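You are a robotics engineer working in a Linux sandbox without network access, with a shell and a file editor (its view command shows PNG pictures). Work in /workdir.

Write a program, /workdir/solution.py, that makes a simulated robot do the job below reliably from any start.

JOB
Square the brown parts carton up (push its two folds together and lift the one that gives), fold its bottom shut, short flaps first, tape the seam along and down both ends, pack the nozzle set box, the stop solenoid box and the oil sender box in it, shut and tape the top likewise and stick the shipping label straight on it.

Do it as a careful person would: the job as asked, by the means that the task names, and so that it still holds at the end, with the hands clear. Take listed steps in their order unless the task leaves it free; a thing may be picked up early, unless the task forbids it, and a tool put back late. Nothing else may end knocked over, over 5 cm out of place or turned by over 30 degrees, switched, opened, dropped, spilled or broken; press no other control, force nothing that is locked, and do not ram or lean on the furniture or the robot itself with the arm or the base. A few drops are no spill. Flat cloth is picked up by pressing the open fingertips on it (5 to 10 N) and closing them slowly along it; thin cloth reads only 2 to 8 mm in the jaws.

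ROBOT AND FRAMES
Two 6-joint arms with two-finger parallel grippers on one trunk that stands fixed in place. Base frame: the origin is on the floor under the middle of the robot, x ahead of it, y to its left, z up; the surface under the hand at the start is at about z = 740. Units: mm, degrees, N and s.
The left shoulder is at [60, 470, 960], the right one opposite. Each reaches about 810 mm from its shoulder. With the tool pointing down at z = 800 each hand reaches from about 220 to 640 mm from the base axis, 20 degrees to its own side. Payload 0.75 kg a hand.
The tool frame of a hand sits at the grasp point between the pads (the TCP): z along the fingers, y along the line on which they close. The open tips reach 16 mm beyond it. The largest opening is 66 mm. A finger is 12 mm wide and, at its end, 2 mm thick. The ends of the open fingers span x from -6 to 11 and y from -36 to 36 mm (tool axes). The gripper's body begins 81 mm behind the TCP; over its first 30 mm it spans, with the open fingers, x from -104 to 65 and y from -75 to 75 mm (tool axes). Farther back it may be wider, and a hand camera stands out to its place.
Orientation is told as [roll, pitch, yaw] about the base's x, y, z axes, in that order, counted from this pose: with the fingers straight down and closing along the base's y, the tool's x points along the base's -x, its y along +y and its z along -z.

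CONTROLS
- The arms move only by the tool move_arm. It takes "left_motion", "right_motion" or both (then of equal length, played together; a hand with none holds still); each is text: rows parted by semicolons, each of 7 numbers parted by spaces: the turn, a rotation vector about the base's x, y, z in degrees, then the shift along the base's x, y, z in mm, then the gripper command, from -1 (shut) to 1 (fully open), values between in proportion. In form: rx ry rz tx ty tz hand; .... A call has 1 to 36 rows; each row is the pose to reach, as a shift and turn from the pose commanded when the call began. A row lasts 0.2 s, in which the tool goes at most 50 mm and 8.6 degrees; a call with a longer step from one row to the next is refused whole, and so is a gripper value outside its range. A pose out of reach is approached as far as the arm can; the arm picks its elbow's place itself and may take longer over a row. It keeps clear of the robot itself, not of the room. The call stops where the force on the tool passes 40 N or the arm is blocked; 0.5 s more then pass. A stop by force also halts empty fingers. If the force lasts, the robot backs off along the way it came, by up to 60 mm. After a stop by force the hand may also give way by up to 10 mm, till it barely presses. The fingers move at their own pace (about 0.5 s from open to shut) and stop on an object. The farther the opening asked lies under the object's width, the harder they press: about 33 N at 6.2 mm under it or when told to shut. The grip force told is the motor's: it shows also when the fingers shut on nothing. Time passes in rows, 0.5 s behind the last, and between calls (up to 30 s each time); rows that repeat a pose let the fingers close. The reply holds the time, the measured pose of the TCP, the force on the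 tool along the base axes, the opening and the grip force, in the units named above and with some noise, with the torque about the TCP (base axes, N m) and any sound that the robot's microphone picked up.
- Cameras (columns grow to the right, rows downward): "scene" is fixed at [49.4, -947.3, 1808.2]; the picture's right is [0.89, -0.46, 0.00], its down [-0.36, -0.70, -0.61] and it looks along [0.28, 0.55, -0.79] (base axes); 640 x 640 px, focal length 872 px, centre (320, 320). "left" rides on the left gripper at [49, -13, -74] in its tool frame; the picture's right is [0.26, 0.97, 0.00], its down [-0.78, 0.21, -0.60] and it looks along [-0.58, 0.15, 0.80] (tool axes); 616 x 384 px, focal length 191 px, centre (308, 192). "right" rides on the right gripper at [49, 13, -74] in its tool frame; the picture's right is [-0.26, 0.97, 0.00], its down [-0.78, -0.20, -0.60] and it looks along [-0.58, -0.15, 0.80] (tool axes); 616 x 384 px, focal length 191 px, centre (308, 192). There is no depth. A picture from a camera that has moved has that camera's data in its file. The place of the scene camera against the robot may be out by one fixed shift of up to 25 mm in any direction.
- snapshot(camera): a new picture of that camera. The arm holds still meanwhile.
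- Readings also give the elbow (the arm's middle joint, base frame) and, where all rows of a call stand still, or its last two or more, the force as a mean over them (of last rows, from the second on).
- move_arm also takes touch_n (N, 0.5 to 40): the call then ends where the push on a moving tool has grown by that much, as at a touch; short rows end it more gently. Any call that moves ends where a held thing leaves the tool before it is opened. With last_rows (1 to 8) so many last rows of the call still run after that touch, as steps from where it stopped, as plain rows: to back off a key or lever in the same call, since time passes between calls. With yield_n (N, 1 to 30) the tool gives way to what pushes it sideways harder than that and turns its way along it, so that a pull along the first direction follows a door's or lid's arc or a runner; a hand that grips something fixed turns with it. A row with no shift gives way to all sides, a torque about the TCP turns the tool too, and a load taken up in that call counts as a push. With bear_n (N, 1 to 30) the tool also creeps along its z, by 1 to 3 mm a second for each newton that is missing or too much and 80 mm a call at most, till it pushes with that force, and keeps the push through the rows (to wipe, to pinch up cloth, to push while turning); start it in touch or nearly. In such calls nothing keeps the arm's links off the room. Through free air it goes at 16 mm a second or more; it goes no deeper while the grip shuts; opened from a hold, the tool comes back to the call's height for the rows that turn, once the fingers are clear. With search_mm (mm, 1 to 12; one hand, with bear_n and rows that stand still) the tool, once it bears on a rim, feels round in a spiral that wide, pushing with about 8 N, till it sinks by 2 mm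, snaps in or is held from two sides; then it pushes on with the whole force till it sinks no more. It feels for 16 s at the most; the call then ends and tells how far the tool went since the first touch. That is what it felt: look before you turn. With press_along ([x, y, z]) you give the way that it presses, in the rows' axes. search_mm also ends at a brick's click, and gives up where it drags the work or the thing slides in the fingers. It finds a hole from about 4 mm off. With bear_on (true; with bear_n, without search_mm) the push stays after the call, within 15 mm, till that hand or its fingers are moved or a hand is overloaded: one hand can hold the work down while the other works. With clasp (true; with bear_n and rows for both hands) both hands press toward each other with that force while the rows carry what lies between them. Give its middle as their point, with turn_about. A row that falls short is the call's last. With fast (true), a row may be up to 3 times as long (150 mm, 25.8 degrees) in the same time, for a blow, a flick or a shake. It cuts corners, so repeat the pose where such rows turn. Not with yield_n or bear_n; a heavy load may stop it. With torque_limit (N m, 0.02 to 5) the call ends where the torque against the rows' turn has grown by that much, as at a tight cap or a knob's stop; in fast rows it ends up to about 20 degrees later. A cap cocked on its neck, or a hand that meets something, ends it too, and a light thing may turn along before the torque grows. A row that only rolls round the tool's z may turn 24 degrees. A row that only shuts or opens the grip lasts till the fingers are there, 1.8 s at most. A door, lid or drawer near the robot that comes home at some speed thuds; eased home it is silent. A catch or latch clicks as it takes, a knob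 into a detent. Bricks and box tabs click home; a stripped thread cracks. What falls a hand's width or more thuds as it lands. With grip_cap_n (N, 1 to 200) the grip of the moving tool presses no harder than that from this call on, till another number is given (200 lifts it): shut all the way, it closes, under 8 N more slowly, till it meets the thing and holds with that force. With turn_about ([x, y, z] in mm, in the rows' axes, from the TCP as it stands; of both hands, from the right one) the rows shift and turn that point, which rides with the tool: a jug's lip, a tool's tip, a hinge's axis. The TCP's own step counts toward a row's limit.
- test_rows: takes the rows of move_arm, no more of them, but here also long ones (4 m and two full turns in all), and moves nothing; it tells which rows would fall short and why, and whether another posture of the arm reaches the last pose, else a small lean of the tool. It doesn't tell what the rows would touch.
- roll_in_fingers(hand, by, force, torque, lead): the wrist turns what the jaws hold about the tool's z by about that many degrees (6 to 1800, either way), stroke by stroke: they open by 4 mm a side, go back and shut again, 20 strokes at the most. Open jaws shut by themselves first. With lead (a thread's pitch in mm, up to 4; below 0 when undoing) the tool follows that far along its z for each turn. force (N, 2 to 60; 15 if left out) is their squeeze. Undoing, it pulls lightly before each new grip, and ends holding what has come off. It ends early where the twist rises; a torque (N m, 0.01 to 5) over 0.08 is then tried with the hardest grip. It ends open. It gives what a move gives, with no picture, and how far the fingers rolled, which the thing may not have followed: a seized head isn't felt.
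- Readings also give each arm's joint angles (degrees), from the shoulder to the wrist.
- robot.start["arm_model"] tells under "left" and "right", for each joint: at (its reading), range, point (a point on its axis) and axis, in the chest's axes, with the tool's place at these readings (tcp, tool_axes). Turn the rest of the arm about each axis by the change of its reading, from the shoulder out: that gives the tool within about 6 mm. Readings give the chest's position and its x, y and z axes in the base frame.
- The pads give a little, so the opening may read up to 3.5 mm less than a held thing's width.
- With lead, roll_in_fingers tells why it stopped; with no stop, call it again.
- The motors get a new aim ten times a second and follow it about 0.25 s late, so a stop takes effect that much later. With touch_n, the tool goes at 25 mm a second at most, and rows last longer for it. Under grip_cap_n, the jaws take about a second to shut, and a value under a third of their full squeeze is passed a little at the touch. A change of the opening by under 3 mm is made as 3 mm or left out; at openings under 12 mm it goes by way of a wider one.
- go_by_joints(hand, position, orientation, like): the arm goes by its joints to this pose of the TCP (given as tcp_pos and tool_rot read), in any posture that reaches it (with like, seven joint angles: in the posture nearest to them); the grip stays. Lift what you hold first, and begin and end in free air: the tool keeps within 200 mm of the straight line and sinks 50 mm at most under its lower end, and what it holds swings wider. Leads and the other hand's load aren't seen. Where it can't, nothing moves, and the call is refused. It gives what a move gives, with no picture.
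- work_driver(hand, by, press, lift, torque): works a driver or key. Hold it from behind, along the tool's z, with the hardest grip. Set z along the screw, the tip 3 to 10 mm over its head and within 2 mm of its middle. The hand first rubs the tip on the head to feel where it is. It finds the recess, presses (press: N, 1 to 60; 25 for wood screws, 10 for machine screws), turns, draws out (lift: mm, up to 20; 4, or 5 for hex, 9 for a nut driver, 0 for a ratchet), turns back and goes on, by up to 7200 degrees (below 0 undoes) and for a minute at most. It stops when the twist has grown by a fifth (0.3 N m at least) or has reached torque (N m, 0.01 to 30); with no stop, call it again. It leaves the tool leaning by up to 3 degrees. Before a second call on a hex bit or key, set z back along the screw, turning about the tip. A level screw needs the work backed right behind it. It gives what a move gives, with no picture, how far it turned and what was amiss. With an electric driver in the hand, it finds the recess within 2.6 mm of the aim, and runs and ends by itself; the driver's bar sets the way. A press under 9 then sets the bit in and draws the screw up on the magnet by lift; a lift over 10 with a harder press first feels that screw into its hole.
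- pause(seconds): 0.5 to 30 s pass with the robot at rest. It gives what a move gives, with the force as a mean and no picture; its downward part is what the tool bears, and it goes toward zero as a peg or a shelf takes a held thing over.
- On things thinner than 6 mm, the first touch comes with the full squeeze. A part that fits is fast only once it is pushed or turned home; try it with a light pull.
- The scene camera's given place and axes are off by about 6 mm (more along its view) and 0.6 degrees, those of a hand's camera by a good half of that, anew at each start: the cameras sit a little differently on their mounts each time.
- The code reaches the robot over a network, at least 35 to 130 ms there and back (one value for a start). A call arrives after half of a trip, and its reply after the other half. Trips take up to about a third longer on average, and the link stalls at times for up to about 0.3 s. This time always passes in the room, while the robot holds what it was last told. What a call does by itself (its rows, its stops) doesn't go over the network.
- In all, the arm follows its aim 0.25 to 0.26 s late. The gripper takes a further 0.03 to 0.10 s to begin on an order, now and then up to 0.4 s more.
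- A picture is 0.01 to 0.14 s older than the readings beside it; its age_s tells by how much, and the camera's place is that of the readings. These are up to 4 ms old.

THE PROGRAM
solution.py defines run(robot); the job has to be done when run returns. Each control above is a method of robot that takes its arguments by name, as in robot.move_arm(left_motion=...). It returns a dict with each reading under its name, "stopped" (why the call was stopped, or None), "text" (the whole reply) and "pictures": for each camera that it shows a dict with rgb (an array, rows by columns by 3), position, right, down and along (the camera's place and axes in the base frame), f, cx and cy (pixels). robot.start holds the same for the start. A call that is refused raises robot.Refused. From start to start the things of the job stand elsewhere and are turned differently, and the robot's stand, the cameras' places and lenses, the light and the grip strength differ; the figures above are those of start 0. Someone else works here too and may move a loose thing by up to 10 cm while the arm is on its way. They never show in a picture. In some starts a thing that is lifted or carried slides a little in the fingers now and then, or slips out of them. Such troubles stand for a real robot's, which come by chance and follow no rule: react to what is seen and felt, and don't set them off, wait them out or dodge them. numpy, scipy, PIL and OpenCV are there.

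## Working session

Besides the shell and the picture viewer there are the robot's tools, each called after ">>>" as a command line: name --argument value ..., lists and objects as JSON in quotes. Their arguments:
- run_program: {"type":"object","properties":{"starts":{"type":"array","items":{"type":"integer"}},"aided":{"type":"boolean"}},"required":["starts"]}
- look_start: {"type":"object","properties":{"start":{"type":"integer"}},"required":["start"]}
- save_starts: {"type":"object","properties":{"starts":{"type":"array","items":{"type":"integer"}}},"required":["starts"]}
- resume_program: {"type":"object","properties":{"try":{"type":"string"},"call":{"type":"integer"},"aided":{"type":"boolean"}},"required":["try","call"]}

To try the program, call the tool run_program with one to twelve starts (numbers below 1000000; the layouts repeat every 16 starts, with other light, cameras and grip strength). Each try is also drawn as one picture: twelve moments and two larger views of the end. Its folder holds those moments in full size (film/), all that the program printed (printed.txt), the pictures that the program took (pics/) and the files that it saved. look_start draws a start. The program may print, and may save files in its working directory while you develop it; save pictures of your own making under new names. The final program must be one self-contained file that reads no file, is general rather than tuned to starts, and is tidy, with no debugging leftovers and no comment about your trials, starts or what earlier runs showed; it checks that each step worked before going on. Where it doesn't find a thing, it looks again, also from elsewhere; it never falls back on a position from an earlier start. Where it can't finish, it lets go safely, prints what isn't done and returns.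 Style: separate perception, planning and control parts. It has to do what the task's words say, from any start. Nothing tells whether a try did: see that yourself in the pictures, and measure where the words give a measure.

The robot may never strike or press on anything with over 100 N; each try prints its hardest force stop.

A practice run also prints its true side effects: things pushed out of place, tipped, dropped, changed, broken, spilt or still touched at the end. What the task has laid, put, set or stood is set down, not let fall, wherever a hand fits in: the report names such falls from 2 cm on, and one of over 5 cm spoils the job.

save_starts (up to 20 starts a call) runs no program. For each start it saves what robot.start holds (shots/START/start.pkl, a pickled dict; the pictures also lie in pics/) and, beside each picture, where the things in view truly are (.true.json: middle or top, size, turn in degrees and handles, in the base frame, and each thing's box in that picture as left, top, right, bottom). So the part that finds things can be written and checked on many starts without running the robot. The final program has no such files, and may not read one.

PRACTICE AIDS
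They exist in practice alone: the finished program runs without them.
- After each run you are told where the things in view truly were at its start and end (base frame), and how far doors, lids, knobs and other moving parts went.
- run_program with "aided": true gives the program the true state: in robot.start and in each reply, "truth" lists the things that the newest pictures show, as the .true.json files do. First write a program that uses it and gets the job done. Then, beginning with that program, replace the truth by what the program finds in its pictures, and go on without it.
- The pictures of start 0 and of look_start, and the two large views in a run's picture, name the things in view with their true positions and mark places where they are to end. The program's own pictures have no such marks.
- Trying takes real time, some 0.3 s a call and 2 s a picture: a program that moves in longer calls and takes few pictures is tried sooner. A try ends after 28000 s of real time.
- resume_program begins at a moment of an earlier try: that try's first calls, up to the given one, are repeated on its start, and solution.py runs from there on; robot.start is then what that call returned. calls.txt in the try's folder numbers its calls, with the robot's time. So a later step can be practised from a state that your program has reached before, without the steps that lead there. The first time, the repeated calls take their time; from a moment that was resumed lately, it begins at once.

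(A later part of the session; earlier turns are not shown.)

View /tmp/m.png

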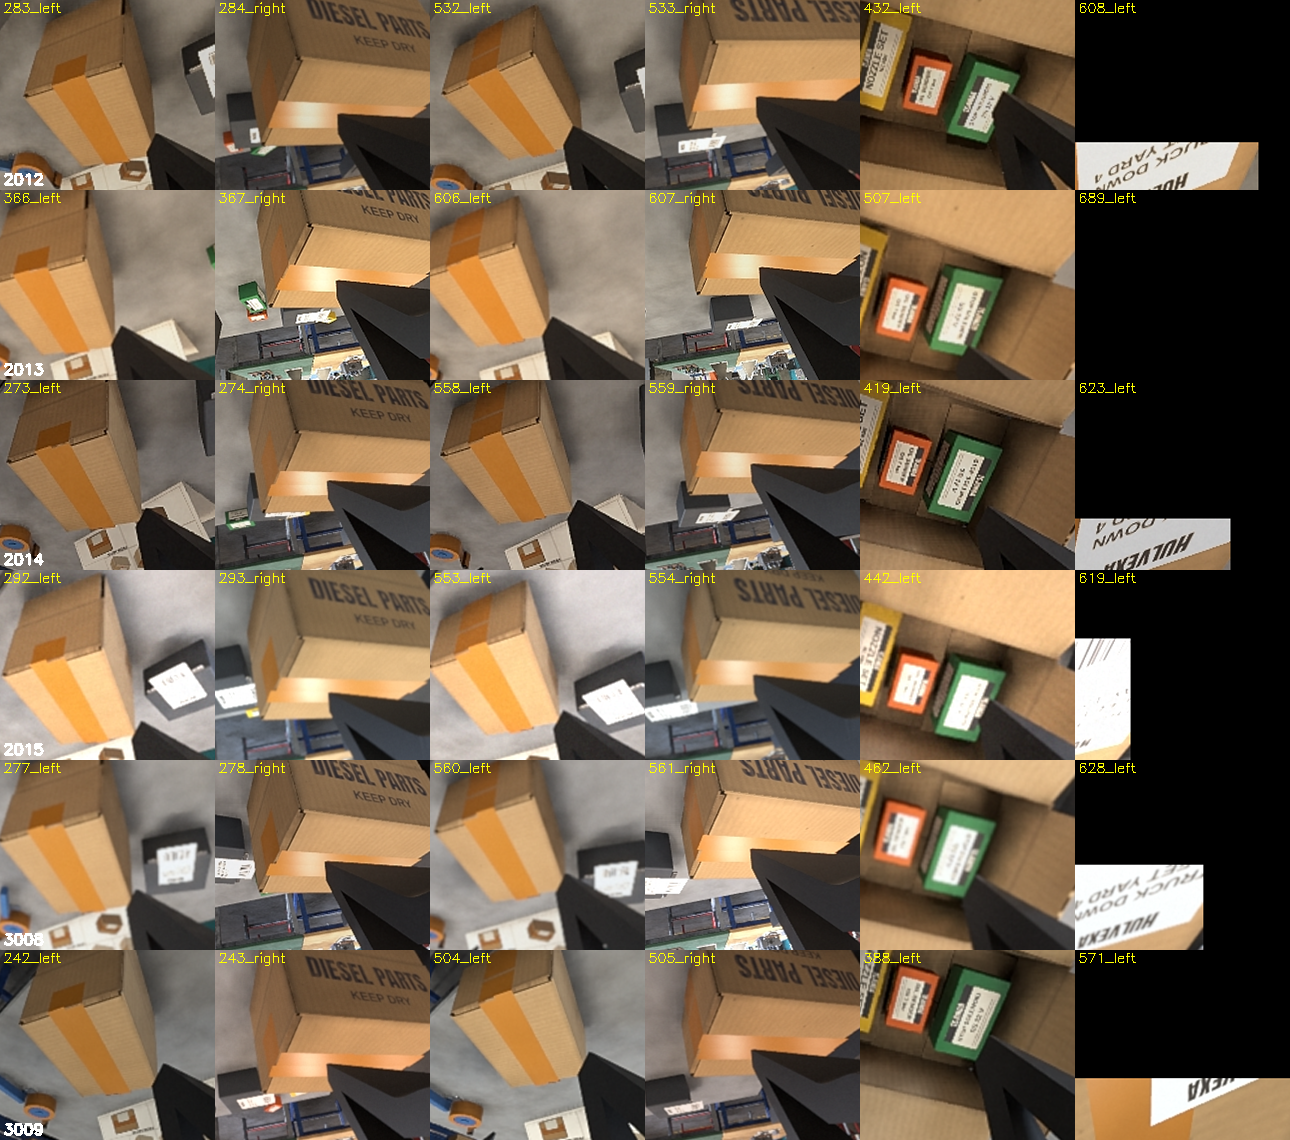

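>>> run_program --starts '[3010,3011,3013,3018,3019,3021]'

```text
start 3010: the program ran to its end; ended at 845 s after 508 calls; force stops 0; side effects: none; picture: runs/191_start3010/film.png
truly, at the start (base frame, mm): brown parts carton middle [390.0, -64.0, 742.0], turned -94.0 degrees; nozzle set box middle [224.0, 260.0, 756.0], turned 66.0 degrees; brown parts carton inside top [346.0, -60.0, 813.0], turned -94.0 degrees; stop solenoid box middle [317.0, 104.0, 762.0], turned -113.0 degrees; oil sender box middle [335.0, 281.0, 760.0], turned -20.0 degrees; shipping label middle [449.0, 228.0, 815.0], turned -58.0 degrees; brown parts carton left bottom flap middle [310.0, -28.0, 748.0], turned to 0.0 degrees (shut 90.0, open 0.0); brown parts carton front bottom flap middle [304.0, -57.0, 742.0], turned to 0.0 degrees (shut 90.0, open 0.0); label feeder middle [477.0, 245.0, 777.0], turned -58.0 degrees; brown parts carton left wall middle [393.0, -34.0, 748.0], turned to 2.0 degrees (shut 90.0, open 0.0); brown parts carton back bottom flap middle [294.0, -197.0, 751.0], turned to 0.0 degrees (shut 90.0, open 0.0); brown parts carton back wall middle [380.0, -203.0, 751.0], turned to 178.0 degrees (shut 90.0, open 0.0); brown parts carton right bottom flap middle [296.0, -227.0, 744.0], turned to -0.0 degrees (shut 90.0, open 0.0); brown parts carton left top flap middle [475.0, -39.0, 748.0], turned to 0.0 degrees (shut 90.0, open 0.0); brown parts carton front top flap middle [476.0, -70.0, 742.0], turned to 0.0 degrees (shut 90.0, open 0.0); brown parts carton right wall middle [378.0, -233.0, 744.0], turned to 2.0 degrees (shut 90.0, open 0.0)
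truly, at the end (base frame, mm): brown parts carton middle [386.0, -2.0, 792.0], turned -19.0 degrees; shipping label middle [380.0, -39.0, 845.0], turned -110.0 degrees; blue tape gun middle [413.0, -511.0, 769.0], turned 28.0 degrees; label feeder middle [477.0, 245.0, 777.0], turned -58.0 degrees; brown parts carton back top flap middle [356.0, -106.0, 843.0], turned to 89.9 degrees (shut 90.0, open 0.0); brown parts carton back wall middle [345.0, -140.0, 792.0], turned to 92.3 degrees (shut 90.0, open 0.0); brown parts carton right top flap middle [428.0, -94.0, 839.0], turned to 90.0 degrees (shut 90.0, open 0.0); brown parts carton left top flap middle [303.0, -49.0, 839.0], turned to 90.0 degrees (shut 90.0, open 0.0); brown parts carton front top flap middle [374.0, -36.0, 843.0], turned to 90.3 degrees (shut 90.0, open 0.0); brown parts carton right wall middle [462.0, -104.0, 792.0], turned to 87.7 degrees (shut 90.0, open 0.0)
truly, parts that move: brown parts carton left bottom flap turns from 90 (shut) to 0 (open) degrees: 0 at the start, 0 to 172 on the way, 89.7 at the end; brown parts carton front bottom flap turns from 90 (shut) to 0 (open) degrees: 0 at the start, -1.5 to 90.4 on the way, 90 at the end; brown parts carton left wall turns from 90 (shut) to 0 (open) degrees: 2 at the start, 2 to 135 on the way, 87.7 at the end; brown parts carton back bottom flap turns from 90 (shut) to 0 (open) degrees: 0 at the start, -1.2 to 90.4 on the way, 90 at the end; brown parts carton back wall turns from 90 (shut) to 0 (open) degrees: 178 at the start, 45 to 178 on the way, 92.3 at the end; brown parts carton right bottom flap turns from 90 (shut) to 0 (open) degrees: -0 at the start, -0 to 172 on the way, 89.7 at the end; brown parts carton left top flap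 turns from 90 (shut) to 0 (open) degrees: 0 at the start, 0 to 135.4 on the way, 90 at the end; brown parts carton front top flap turns from 90 (shut) to 0 (open) degrees: 0 at the start, -112.7 to 90.7 on the way, 90.3 at the end
The carton is packed, taped and labelled.

start 3011: the program ran to its end; ended at 1019 s after 615 calls; force stops 0; side effects: none; picture: runs/191_start3011/film.png
truly, at the start (base frame, mm): brown parts carton middle [437.0, -37.0, 742.0], turned -67.0 degrees; nozzle set box middle [332.0, 293.0, 756.0], turned 116.0 degrees; brown parts carton inside top [396.0, -55.0, 813.0], turned -67.0 degrees; stop solenoid box middle [436.0, 280.0, 762.0], turned -118.0 degrees; oil sender box middle [577.0, 84.0, 760.0], turned 177.0 degrees; shipping label middle [570.0, 246.0, 815.0], turned -113.0 degrees; brown parts carton left bottom flap middle [349.0, -43.0, 748.0], turned to 0.0 degrees (shut 90.0, open 0.0); brown parts carton front bottom flap middle [357.0, -72.0, 742.0], turned to 0.0 degrees (shut 90.0, open 0.0); brown parts carton left wall middle [425.0, -10.0, 748.0], turned to 2.0 degrees (shut 90.0, open 0.0); brown parts carton back bottom flap middle [413.0, -200.0, 751.0], turned to 0.0 degrees (shut 90.0, open 0.0); brown parts carton back wall middle [492.0, -166.0, 751.0], turned to 178.0 degrees (shut 90.0, open 0.0); label feeder middle [601.0, 233.0, 777.0], turned -113.0 degrees; brown parts carton left top flap middle [500.0, 23.0, 748.0], turned to 0.0 degrees (shut 90.0, open 0.0); brown parts carton front top flap middle [516.0, -3.0, 742.0], turned to 0.0 degrees (shut 90.0, open 0.0); brown parts carton back top flap middle [571.0, -131.0, 751.0], turned to 0.0 degrees (shut 90.0,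 open 0.0); blue tape gun middle [439.0, -383.0, 769.0], turned -1.0 degrees
truly, at the end (base frame, mm): brown parts carton middle [390.0, 1.0, 792.0], turned -20.0 degrees; shipping label middle [377.0, -36.0, 845.0], turned -111.0 degrees; blue tape gun middle [469.0, -380.0, 769.0], turned -6.0 degrees; brown parts carton back top flap middle [354.0, -101.0, 843.0], turned to 90.0 degrees (shut 90.0, open 0.0); brown parts carton back wall middle [341.0, -134.0, 792.0], turned to 90.8 degrees (shut 90.0, open 0.0); brown parts carton right top flap middle [427.0, -90.0, 839.0], turned to 90.0 degrees (shut 90.0, open 0.0); brown parts carton left top flap middle [304.0, -44.0, 839.0], turned to 90.0 degrees (shut 90.0, open 0.0); label feeder middle [601.0, 233.0, 777.0], turned -113.0 degrees; brown parts carton right wall middle [461.0, -102.0, 792.0], turned to 89.2 degrees (shut 90.0, open 0.0); brown parts carton front top flap middle [377.0, -32.0, 843.0], turned to 90.3 degrees (shut 90.0, open 0.0); brown parts carton left wall middle [270.0, -32.0, 792.0], turned to 89.2 degrees (shut 90.0, open 0.0)
truly, parts that move: brown parts carton left bottom flap turns from 90 (shut) to 0 (open) degrees: 0 at the start, 0 to 172 on the way, 89.8 at the end; brown parts carton front bottom flap turns from 90 (shut) to 0 (open) degrees: 0 at the start, 0 to 90.7 on the way, 90.4 at the end; brown parts carton left wall turns from 90 (shut) to 0 (open) degrees: 2 at the start, 2 to 135 on the way, 89.2 at the end; brown parts carton back bottom flap turns from 90 (shut) to 0 (open) degrees: 0 at the start, 0 to 90.8 on the way, 90 at the end; brown parts carton back wall turns from 90 (shut) to 0 (open) degrees: 178 at the start, 45 to 178 on the way, 90.8 at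 the end; brown parts carton left top flap turns from 90 (shut) to 0 (open) degrees: 0 at the start, 0 to 133.9 on the way, 90 at the end; brown parts carton front top flap turns from 90 (shut) to 0 (open) degrees: 0 at the start, -114.6 to 91 on the way, 90.3 at the end; brown parts carton back top flap turns from 90 (shut) to 0 (open) degrees: 0 at the start, -116.1 to 90.3 on the way, 90 at the end
The carton is packed, taped and labelled.

start 3013: the program ran to its end; ended at 906 s after 545 calls; force stops 0; side effects: none; picture: runs/191_start3013/film.png
truly, at the start (base frame, mm): brown parts carton middle [382.0, -45.0, 742.0], turned -88.0 degrees; nozzle set box middle [345.0, 104.0, 756.0], turned -179.0 degrees; brown parts carton inside top [338.0, -47.0, 813.0], turned -88.0 degrees; stop solenoid box middle [615.0, 76.0, 762.0], turned -102.0 degrees; oil sender box middle [303.0, 340.0, 760.0], turned 41.0 degrees; shipping label middle [485.0, 244.0, 815.0], turned -80.0 degrees; brown parts carton left wall middle [381.0, -15.0, 748.0], turned to 2.0 degrees (shut 90.0, open 0.0); brown parts carton left bottom flap middle [299.0, -18.0, 748.0], turned to 0.0 degrees (shut 90.0, open 0.0); brown parts carton front bottom flap middle [296.0, -48.0, 742.0], turned to 0.0 degrees (shut 90.0, open 0.0); brown parts carton back wall middle [388.0, -185.0, 751.0], turned to 178.0 degrees (shut 90.0, open 0.0); brown parts carton left top flap middle [464.0, -12.0, 748.0], turned to 0.0 degrees (shut 90.0, open 0.0); brown parts carton back bottom flap middle [301.0, -188.0, 751.0], turned to 0.0 degrees (shut 90.0, open 0.0); brown parts carton front top flap middle [469.0, -42.0, 742.0], turned to 0.0 degrees (shut 90.0, open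 0.0); brown parts carton right wall middle [389.0, -215.0, 744.0], turned to 2.0 degrees (shut 90.0, open 0.0); brown parts carton right bottom flap middle [306.0, -218.0, 744.0], turned to -0.0 degrees (shut 90.0, open 0.0); brown parts carton back top flap middle [474.0, -182.0, 751.0], turned to 0.0 degrees (shut 90.0, open 0.0)
truly, at the end (base frame, mm): brown parts carton middle [382.0, -3.0, 792.0], turned -20.0 degrees; shipping label middle [371.0, -39.0, 845.0], turned -109.0 degrees; blue tape gun middle [468.0, -392.0, 769.0], turned -2.0 degrees; label feeder middle [517.0, 250.0, 777.0], turned -80.0 degrees; brown parts carton back top flap middle [350.0, -106.0, 843.0], turned to 89.9 degrees (shut 90.0, open 0.0); brown parts carton back wall middle [337.0, -140.0, 792.0], turned to 91.8 degrees (shut 90.0, open 0.0); brown parts carton right top flap middle [422.0, -95.0, 839.0], turned to 90.0 degrees (shut 90.0, open 0.0); brown parts carton right wall middle [456.0, -106.0, 792.0], turned to 88.2 degrees (shut 90.0, open 0.0); brown parts carton front top flap middle [370.0, -37.0, 843.0], turned to 90.3 degrees (shut 90.0, open 0.0)
truly, parts that move: brown parts carton left wall turns from 90 (shut) to 0 (open) degrees: 2 at the start, 2 to 135 on the way, 88.2 at the end; brown parts carton left bottom flap turns from 90 (shut) to 0 (open) degrees: 0 at the start, 0 to 172 on the way, 89.8 at the end; brown parts carton front bottom flap turns from 90 (shut) to 0 (open) degrees: 0 at the start, -1.5 to 90.6 on the way, 90.1 at the end; brown parts carton back wall turns from 90 (shut) to 0 (open) degrees: 178 at the start, 45 to 178 on the way, 91.8 at the end; brown parts carton left top flap turns from 90 (shut) to 0 (open) degrees: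 0 at the start, 0 to 129.6 on the way, 90 at the end; brown parts carton back bottom flap turns from 90 (shut) to 0 (open) degrees: 0 at the start, -1.5 to 90.6 on the way, 90 at the end; brown parts carton front top flap turns from 90 (shut) to 0 (open) degrees: 0 at the start, -115.3 to 90.7 on the way, 90.3 at the end; brown parts carton right wall turns from 90 (shut) to 0 (open) degrees: 2 at the start, 2 to 135 on the way, 88.2 at the end
The carton is packed, taped and labelled.

start 3018: the program ran to its end; ended at 1121 s after 694 calls; force stops 0; side effects: none; picture: runs/191_start3018/film.png
truly, at the start (base frame, mm): brown parts carton middle [415.0, -198.0, 742.0], turned -91.0 degrees; nozzle set box middle [314.0, 136.0, 756.0], turned -58.0 degrees; brown parts carton inside top [370.0, -197.0, 813.0], turned -91.0 degrees; stop solenoid box middle [366.0, 9.0, 762.0], turned 155.0 degrees; oil sender box middle [564.0, -2.0, 760.0], turned 101.0 degrees; shipping label middle [488.0, 113.0, 815.0], turned -56.0 degrees; brown parts carton back bottom flap middle [326.0, -336.0, 751.0], turned to 0.0 degrees (shut 90.0, open 0.0); brown parts carton back wall middle [412.0, -338.0, 751.0], turned to 178.0 degrees (shut 90.0, open 0.0); brown parts carton front bottom flap middle [328.0, -196.0, 742.0], turned to 0.0 degrees (shut 90.0, open 0.0); brown parts carton left bottom flap middle [333.0, -166.0, 748.0], turned to 0.0 degrees (shut 90.0, open 0.0); brown parts carton left wall middle [415.0, -168.0, 748.0], turned to 2.0 degrees (shut 90.0, open 0.0); brown parts carton back top flap middle [498.0, -339.0, 751.0], turned to 0.0 degrees (shut 90.0, open 0.0); brown parts carton front top flap middle [501.0, -199.0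, 742.0], turned to 0.0 degrees (shut 90.0, open 0.0); brown parts carton left top flap middle [498.0, -169.0, 748.0], turned to 0.0 degrees (shut 90.0, open 0.0); label feeder middle [516.0, 132.0, 777.0], turned -56.0 degrees; blue tape gun middle [429.0, -536.0, 769.0], turned -2.0 degrees
truly, at the end (base frame, mm): brown parts carton middle [389.0, -1.0, 792.0], turned -22.0 degrees; shipping label middle [378.0, -35.0, 845.0], turned -112.0 degrees; blue tape gun middle [455.0, -532.0, 769.0], turned 0.0 degrees; brown parts carton back top flap middle [354.0, -103.0, 843.0], turned to 90.0 degrees (shut 90.0, open 0.0); brown parts carton back wall middle [340.0, -136.0, 792.0], turned to 92.3 degrees (shut 90.0, open 0.0); brown parts carton right top flap middle [425.0, -94.0, 839.0], turned to 90.0 degrees (shut 90.0, open 0.0); label feeder middle [516.0, 132.0, 777.0], turned -56.0 degrees; brown parts carton left top flap middle [304.0, -42.0, 839.0], turned to 90.0 degrees (shut 90.0, open 0.0); brown parts carton right wall middle [459.0, -107.0, 792.0], turned to 87.7 degrees (shut 90.0, open 0.0); brown parts carton front top flap middle [376.0, -34.0, 843.0], turned to 90.3 degrees (shut 90.0, open 0.0); brown parts carton left wall middle [270.0, -30.0, 792.0], turned to 87.7 degrees (shut 90.0, open 0.0)
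truly, parts that move: brown parts carton back bottom flap turns from 90 (shut) to 0 (open) degrees: 0 at the start, -1 to 90.5 on the way, 90 at the end; brown parts carton back wall turns from 90 (shut) to 0 (open) degrees: 178 at the start, 45 to 178 on the way, 92.3 at the end; brown parts carton front bottom flap turns from 90 (shut) to 0 (open) degrees: 0 at the start, -0.8 to 90.6 on the way, 90.1 at the end; brown parts carton left bottom flap turns from 90 (shut) to 0 (open) degrees: 0 at the start, 0 to 172 on the way, 89.7 at the end; brown parts carton left wall turns from 90 (shut) to 0 (open) degrees: 2 at the start, 2 to 135 on the way, 87.7 at the end; brown parts carton back top flap turns from 90 (shut) to 0 (open) degrees: 0 at the start, -111.9 to 90.3 on the way, 90 at the end; brown parts carton front top flap turns from 90 (shut) to 0 (open) degrees: 0 at the start, -111.6 to 90.4 on the way, 90.3 at the end; brown parts carton left top flap turns from 90 (shut) to 0 (open) degrees: 0 at the start, 0 to 133.7 on the way, 90 at the end
The carton is packed, taped and labelled.

start 3019: the program ran to its end; ended at 918 s after 540 calls; force stops 0; side effects: none; picture: runs/191_start3019/film.png
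truly, at the start (base frame, mm): brown parts carton middle [395.0, -170.0, 742.0], turned -96.0 degrees; nozzle set box middle [367.0, 68.0, 756.0], turned 111.0 degrees; brown parts carton inside top [350.0, -165.0, 813.0], turned -96.0 degrees; stop solenoid box middle [570.0, -69.0, 762.0], turned -94.0 degrees; oil sender box middle [401.0, 187.0, 760.0], turned -180.0 degrees; shipping label middle [493.0, 116.0, 815.0], turned -82.0 degrees; label feeder middle [526.0, 120.0, 777.0], turned -82.0 degrees; brown parts carton back wall middle [380.0, -309.0, 751.0], turned to 178.0 degrees (shut 90.0, open 0.0); brown parts carton back bottom flap middle [294.0, -300.0, 751.0], turned to 0.0 degrees (shut 90.0, open 0.0); brown parts carton front bottom flap middle [309.0, -161.0, 742.0], turned to 0.0 degrees (shut 90.0, open 0.0); brown parts carton left wall middle [398.0, -140.0, 748.0], turned to 2.0 degrees (shut 90.0, open 0.0); brown parts carton left bottom flap middle [316.0, -132.0, 748.0], turned to 0.0 degrees (shut 90.0, open 0.0); brown parts carton right wall middle [377.0, -339.0, 744.0], turned to 2.0 degrees (shut 90.0, open 0.0); brown parts carton right bottom flap middle [295.0, -331.0, 744.0], turned to -0.0 degrees (shut 90.0, open 0.0); brown parts carton back top flap middle [466.0, -318.0, 751.0], turned to 0.0 degrees (shut 90.0, open 0.0); brown parts carton front top flap middle [481.0, -179.0, 742.0], turned to 0.0 degrees (shut 90.0, open 0.0)
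truly, at the end (base frame, mm): shipping label middle [377.0, -38.0, 845.0], turned -112.0 degrees; brown parts carton back top flap middle [351.0, -104.0, 843.0], turned to 89.9 degrees (shut 90.0, open 0.0); brown parts carton back wall middle [338.0, -138.0, 792.0], turned to 91.7 degrees (shut 90.0, open 0.0); blue tape gun middle [431.0, -617.0, 769.0], turned -2.0 degrees; brown parts carton right top flap middle [423.0, -95.0, 839.0], turned to 90.0 degrees (shut 90.0, open 0.0); label feeder middle [526.0, 120.0, 777.0], turned -82.0 degrees; brown parts carton left top flap middle [300.0, -45.0, 839.0], turned to 90.0 degrees (shut 90.0, open 0.0); brown parts carton right wall middle [457.0, -107.0, 792.0], turned to 88.3 degrees (shut 90.0, open 0.0); brown parts carton front top flap middle [373.0, -35.0, 843.0], turned to 90.3 degrees (shut 90.0, open 0.0); brown parts carton left wall middle [267.0, -33.0, 792.0], turned to 88.3 degrees (shut 90.0, open 0.0)
truly, parts that move: brown parts carton back wall turns from 90 (shut) to 0 (open) degrees: 178 at the start, 45 to 178 on the way, 91.7 at the end; brown parts carton back bottom flap turns from 90 (shut) to 0 (open) degrees: 0 at the start, 0 to 90.6 on the way, 90 at the end; brown parts carton front bottom flap turns from 90 (shut) to 0 (open) degrees: 0 at the start, 0 to 90.6 on the way, 90.1 at the end; brown parts carton left wall turns from 90 (shut) to 0 (open) degrees: 2 at the start, 2 to 135 on the way, 88.3 at the end; brown parts carton left bottom flap turns from 90 (shut) to 0 (open) degrees: 0 at the start, 0 to 172 on the way, 89.7 at the end; brown parts carton right wall turns from 90 (shut) to 0 (open) degrees: 2 at the start, 2 to 135 on the way, 88.3 at the end; brown parts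 carton right bottom flap turns from 90 (shut) to 0 (open) degrees: -0 at the start, -0 to 172 on the way, 89.7 at the end; brown parts carton back top flap turns from 90 (shut) to 0 (open) degrees: 0 at the start, -115 to 90.3 on the way, 89.9 at the end
The carton is packed, taped and labelled.

start 3021: the program ran to its end; ended at 1029 s after 582 calls; force stops 0; side effects: none; picture: runs/191_start3021/film.png
truly, at the start (base frame, mm): brown parts carton middle [337.0, -33.0, 742.0], turned -20.0 degrees; nozzle set box middle [323.0, 403.0, 756.0], turned 137.0 degrees; brown parts carton inside top [322.0, -75.0, 813.0], turned -20.0 degrees; stop solenoid box middle [543.0, 161.0, 762.0], turned -83.0 degrees; oil sender box middle [401.0, 122.0, 760.0], turned 15.0 degrees; shipping label middle [382.0, 253.0, 815.0], turned -98.0 degrees; label feeder middle [414.0, 249.0, 777.0], turned -98.0 degrees; brown parts carton left bottom flap middle [281.0, -100.0, 748.0], turned to 0.0 degrees (shut 90.0, open 0.0); brown parts carton left wall middle [309.0, -23.0, 748.0], turned to 2.0 degrees (shut 90.0, open 0.0); brown parts carton front bottom flap middle [307.0, -114.0, 742.0], turned to 0.0 degrees (shut 90.0, open 0.0); brown parts carton left top flap middle [338.0, 55.0, 748.0], turned to 0.0 degrees (shut 90.0, open 0.0); brown parts carton front top flap middle [367.0, 48.0, 742.0], turned to 0.0 degrees (shut 90.0, open 0.0); brown parts carton back bottom flap middle [439.0, -163.0, 751.0], turned to 0.0 degrees (shut 90.0, open 0.0); brown parts carton back wall middle [469.0, -82.0, 751.0], turned to 178.0 degrees (shut 90.0, open 0.0); brown parts carton back top flap middle [499.0, -1.0, 751.0], turned to 0.0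 degrees (shut 90.0, open 0.0); blue tape gun middle [431.0, -341.0, 769.0], turned -10.0 degrees
truly, at the end (base frame, mm): brown parts carton middle [383.0, -8.0, 792.0], turned -17.0 degrees; shipping label middle [369.0, -42.0, 845.0], turned -107.0 degrees; label feeder middle [414.0, 249.0, 777.0], turned -98.0 degrees; blue tape gun middle [437.0, -349.0, 769.0], turned -14.0 degrees; brown parts carton back top flap middle [349.0, -110.0, 843.0], turned to 90.0 degrees (shut 90.0, open 0.0); brown parts carton back wall middle [338.0, -144.0, 792.0], turned to 89.1 degrees (shut 90.0, open 0.0); brown parts carton right top flap middle [424.0, -95.0, 839.0], turned to 90.0 degrees (shut 90.0, open 0.0); brown parts carton left top flap middle [297.0, -57.0, 839.0], turned to 90.0 degrees (shut 90.0, open 0.0); brown parts carton right wall middle [458.0, -107.0, 792.0], turned to 90.9 degrees (shut 90.0, open 0.0); brown parts carton front top flap middle [373.0, -42.0, 843.0], turned to 90.3 degrees (shut 90.0, open 0.0); brown parts carton left wall middle [263.0, -46.0, 792.0], turned to 90.9 degrees (shut 90.0, open 0.0)
truly, parts that move: brown parts carton left bottom flap turns from 90 (shut) to 0 (open) degrees: 0 at the start, 0 to 172 on the way, 89.7 at the end; brown parts carton left wall turns from 90 (shut) to 0 (open) degrees: 2 at the start, 2 to 135 on the way, 90.9 at the end; brown parts carton front bottom flap turns from 90 (shut) to 0 (open) degrees: 0 at the start, -1.5 to 90.6 on the way, 90.1 at the end; brown parts carton left top flap turns from 90 (shut) to 0 (open) degrees: 0 at the start, 0 to 136.2 on the way, 90 at the end; brown parts carton front top flap turns from 90 (shut) to 0 (open) degrees: 0 at the start, -112.9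 to 90.4 on the way, 90.3 at the end; brown parts carton back bottom flap turns from 90 (shut) to 0 (open) degrees: 0 at the start, -1.5 to 90.6 on the way, 90.1 at the end; brown parts carton back wall turns from 90 (shut) to 0 (open) degrees: 178 at the start, 45 to 178 on the way, 89.1 at the end; brown parts carton back top flap turns from 90 (shut) to 0 (open) degrees: 0 at the start, -116 to 90.3 on the way, 90 at the end
The carton is packed, taped and labelled.
```

```bash
cd /workdir; rm -f /tmp/m.png; python dev/sheet.py runs/191_start{3010,3011,3013,3018,3019,3021}; for s in 3010 3011 3013 3018 3019 3021; do echo == $s; cat runs/191_start$s/printed.txt; ls runs/191_start$s/film | tail -3; done; for s in 2012 2013 2014 2015 3008 3009; do echo == $s; cat runs/190_start$s/printed.txt; done
```

```text
runs/191_start3010 tapings 2 ['159_left.png', '413_left.png']
runs/191_start3011 tapings 2 ['203_left.png', '534_left.png']
runs/191_start3013 tapings 2 ['206_left.png', '454_left.png']
runs/191_start3018 tapings 2 ['203_left.png', '604_left.png']
runs/191_start3019 tapings 2 ['211_left.png', '458_left.png']
runs/191_start3021 tapings 2 ['210_left.png', '465_left.png']
== 3010
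The carton is packed, taped and labelled.
09_766s.png
10_795s.png
11_845s.png
== 3011
The carton is packed, taped and labelled.
09_948s.png
10_1009s.png
11_1019s.png
== 3013
The carton is packed, taped and labelled.
09_822s.png
10_857s.png
11_906s.png
== 3018
The carton is packed, taped and labelled.
09_1051s.png
10_1110s.png
11_1121s.png
== 3019
The carton is packed, taped and labelled.
09_839s.png
10_867s.png
11_918s.png
== 3021
The carton is packed, taped and labelled.
09_934s.png
10_969s.png
11_1029s.png
== 2012
The carton is packed, taped and labelled.
== 2013
The carton is packed, taped and labelled.
== 2014
The carton is packed, taped and labelled.
== 2015
The carton is packed, taped and labelled.
== 3008
The carton is packed, taped and labelled.
== 3009
The carton is packed, taped and labelled.
```

View /tmp/m.png

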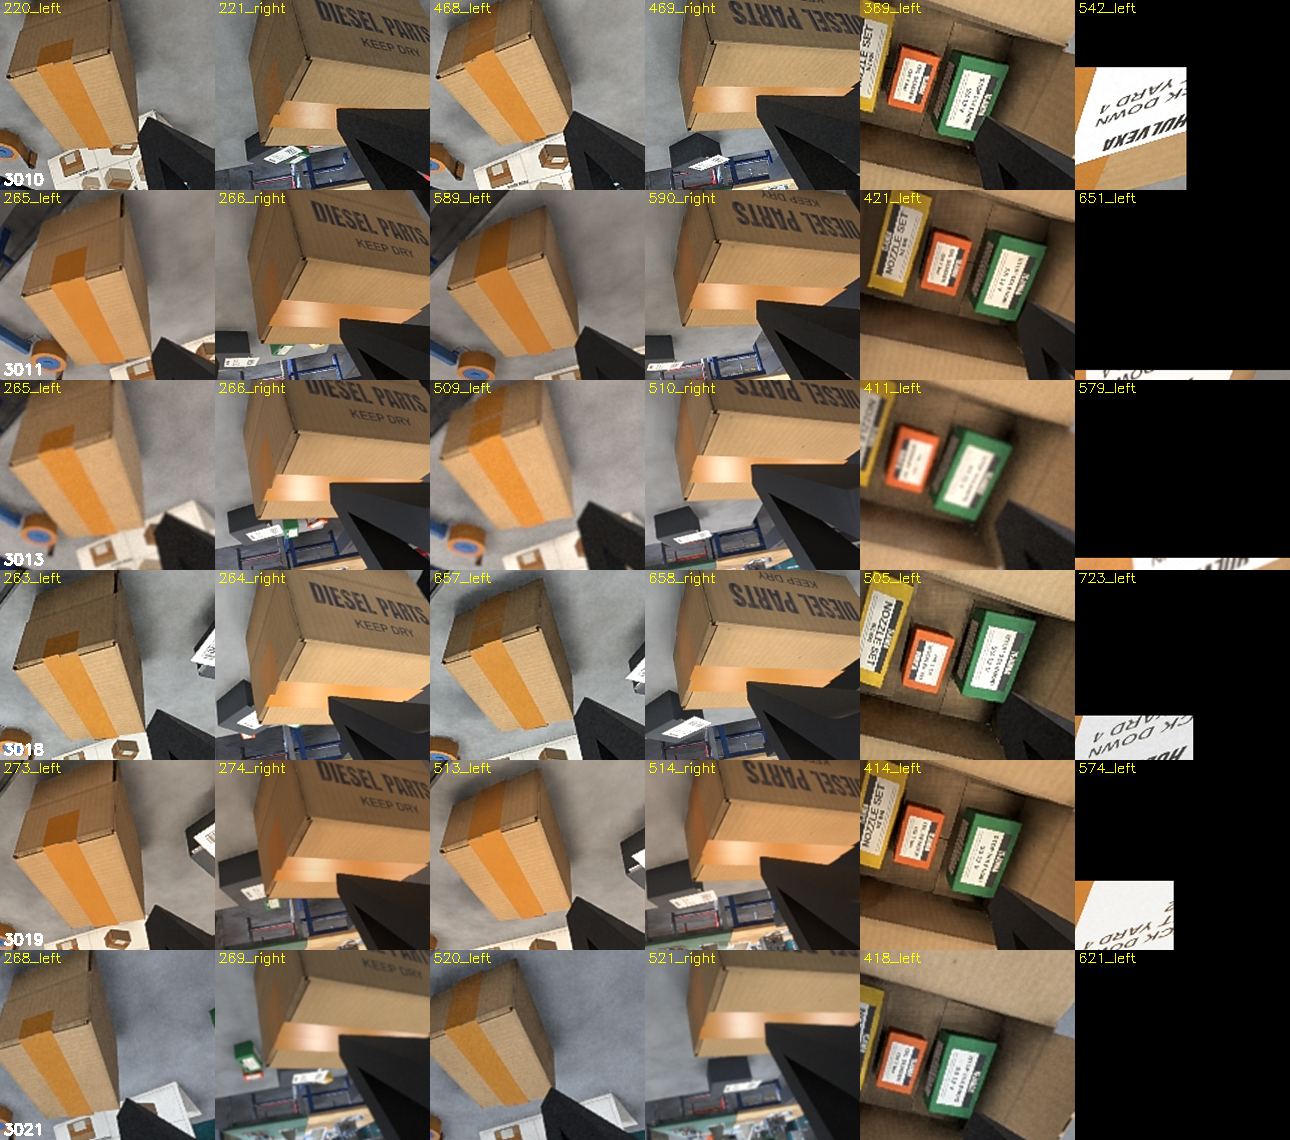

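View /workdir/runs/191_start3010/film.png

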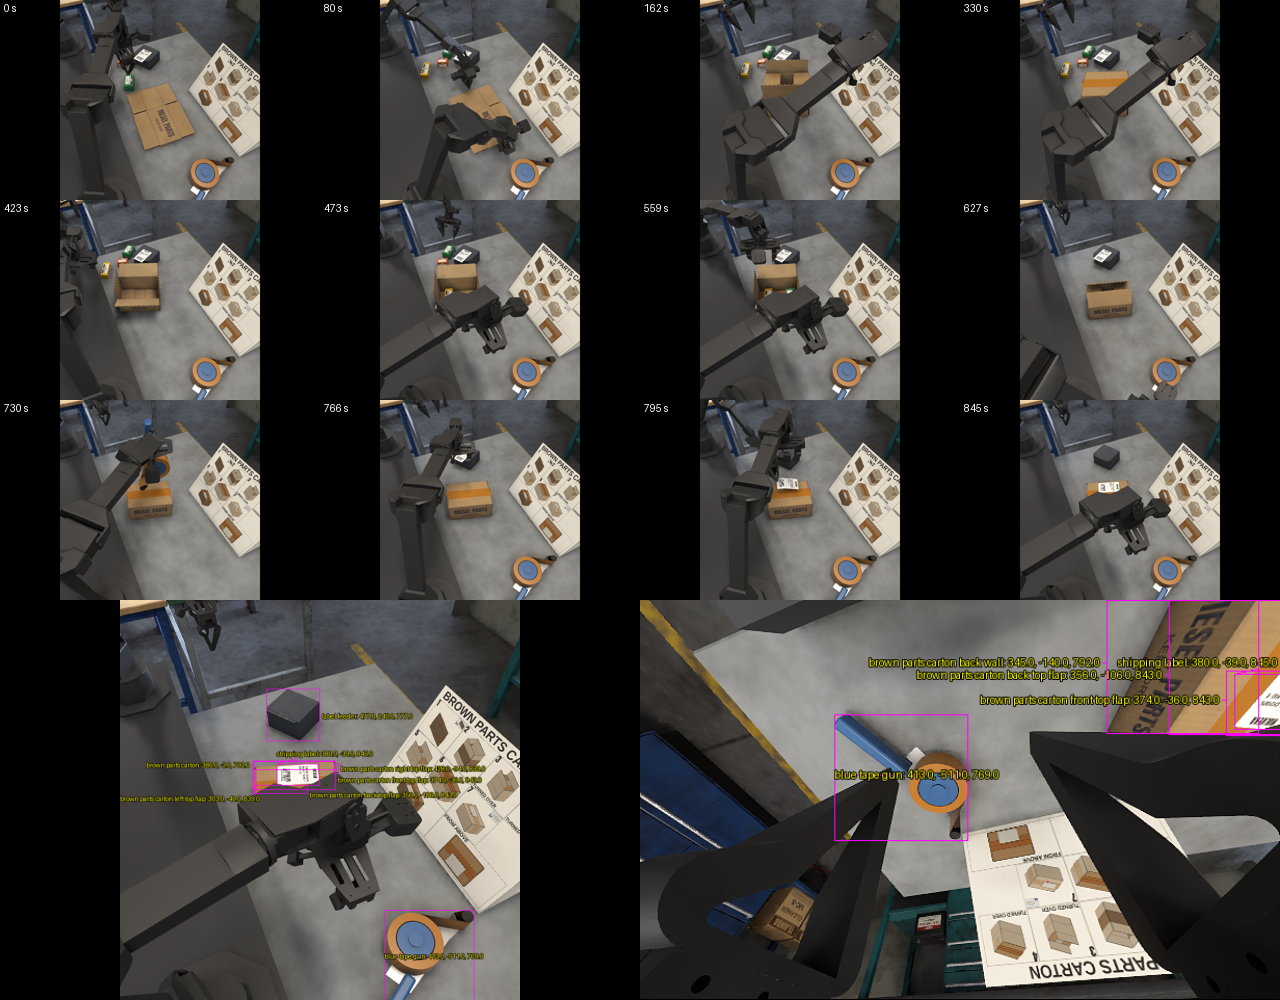

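```bash
cd /workdir; head -c 900 runs/191_start3018/calls.txt; echo; echo ....; for d in runs/190_start* runs/191_start*; do echo == $d $(wc -l < $d/calls.txt); grep -i -E "thud|left the|leaves|slip|drop|block|refus|fell|crack" $d/calls.txt | cut -c1-200 | head -8; done
```

```text
1 1.5 s move_arm
2 1.6 s snapshot
3 1.7 s snapshot
4 1.8 s snapshot
5 3.0 s move_arm
6 3.1 s snapshot
7 3.2 s snapshot
8 5.2 s move_arm
9 5.2 s snapshot
10 5.3 s snapshot
11 8.6 s move_arm
12 8.6 s snapshot
13 8.7 s snapshot
14 10.9 s move_arm
15 11.0 s snapshot
16 11.1 s snapshot
17 11.2 s snapshot
18 12.6 s move_arm
19 12.7 s snapshot
20 12.8 s snapshot
21 24.3 s move_arm
22 25.5 s move_arm
23 25.6 s snapshot
24 25.7 s snapshot
25 26.7 s move_arm
26 27.5 s move_arm
27 28.7 s move_arm
28 30.3 s move_arm
29 31.3 s move_arm
30 33.5 s move_arm
31 34.3 s move_arm
32 35.5 s move_arm
33 36.6 s move_arm
34 38.2 s move_arm
35 39.6 s move_arm
36 43.0 s move_arm
37 43.1 s snapshot
38 43.2 s snapshot
39 43.3 s snapshot
40 50.9 s move_arm
41 52.3 s move_arm
42 52.4 s snapshot
43 52.5 s snapshot
44 53.6 s move_arm
45 54.4 s move_arm
46 55.2 s move_arm
47 56.0 s move_arm
48 57.4 s move_arm
49 58.9 s 
....
== runs/190_start2012 575
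== runs/190_start2013 654
== runs/190_start2014 593
== runs/190_start2015 585
== runs/190_start3008 595
== runs/190_start3009 536
== runs/191_start3010 508
== runs/191_start3011 615
== runs/191_start3013 545
== runs/191_start3018 694
== runs/191_start3019 540
== runs/191_start3021 582
```

```bash
cd /workdir; wc -l solution.py; grep -n -i -E "start ?[0-9]|run [0-9]|trial|debug|truth|open\(|pickle|imwrite|\.save|TODO" solution.py; grep -n "print(" solution.py; sed -n '/^def run(/,$p' solution.py
```

```text
2745 solution.py
2185:def crack_open(worker, carton, height):
2237:                crack_open(worker, carton, FOLD_LEVEL + (0, 1.5, -1.5)[attempt % 3])
2740:            print(f"Stopped: {trouble}. Not done: " + "; ".join(title for title, _ in STEPS[index:]) + ".")
2743:        print("The carton is packed, taped and labelled.")
def run(robot):
    worker = Worker(robot)
    for index, (_, step) in enumerate(STEPS):
        try:
            step(worker)
        except Exception as trouble:
            worker.let_go()
            print(f"Stopped: {trouble}. Not done: " + "; ".join(title for title, _ in STEPS[index:]) + ".")
            break
    else:
        print("The carton is packed, taped and labelled.")
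    with contextlib.suppress(Mishap):
        worker.hop()
```

```bash
cd /workdir; cat > dev/strip.py <<'E'
import sys,glob,os,numpy as np,cv2
out=[]
for spec in sys.argv[1:]:
    d,a,b,n=spec.split(':'); a,b,n=int(a),int(b),int(n)
    fs=[f for f in sorted(glob.glob(d+'/pics/*_scene.png'),key=lambda f:int(os.path.basename(f).split('_')[0])) if a<=int(os.path.basename(f).split('_')[0])<=b]
    fs=[fs[i] for i in np.unique(np.linspace(0,len(fs)-1,n).round().astype(int))]
    for f in fs:
        im=cv2.imread(f)[70:470,90:490]; im=cv2.resize(im,(200,200),interpolation=cv2.INTER_AREA)
        cv2.putText(im,d.split('start')[1]+' '+os.path.basename(f).split('_')[0],(3,14),0,0.45,(0,255,255),1); out.append(im)
while len(out)%7: out.append(np.zeros((200,200,3),np.uint8))
cv2.imwrite('/tmp/m.png',np.vstack([np.hstack(out[i:i+7]) for i in range(0,len(out),7)]))
E
python dev/strip.py runs/191_start3018:395:604:21 runs/191_start3011:421:534:14 runs/190_start2013:60:309:14
```

```text
(no output)
```

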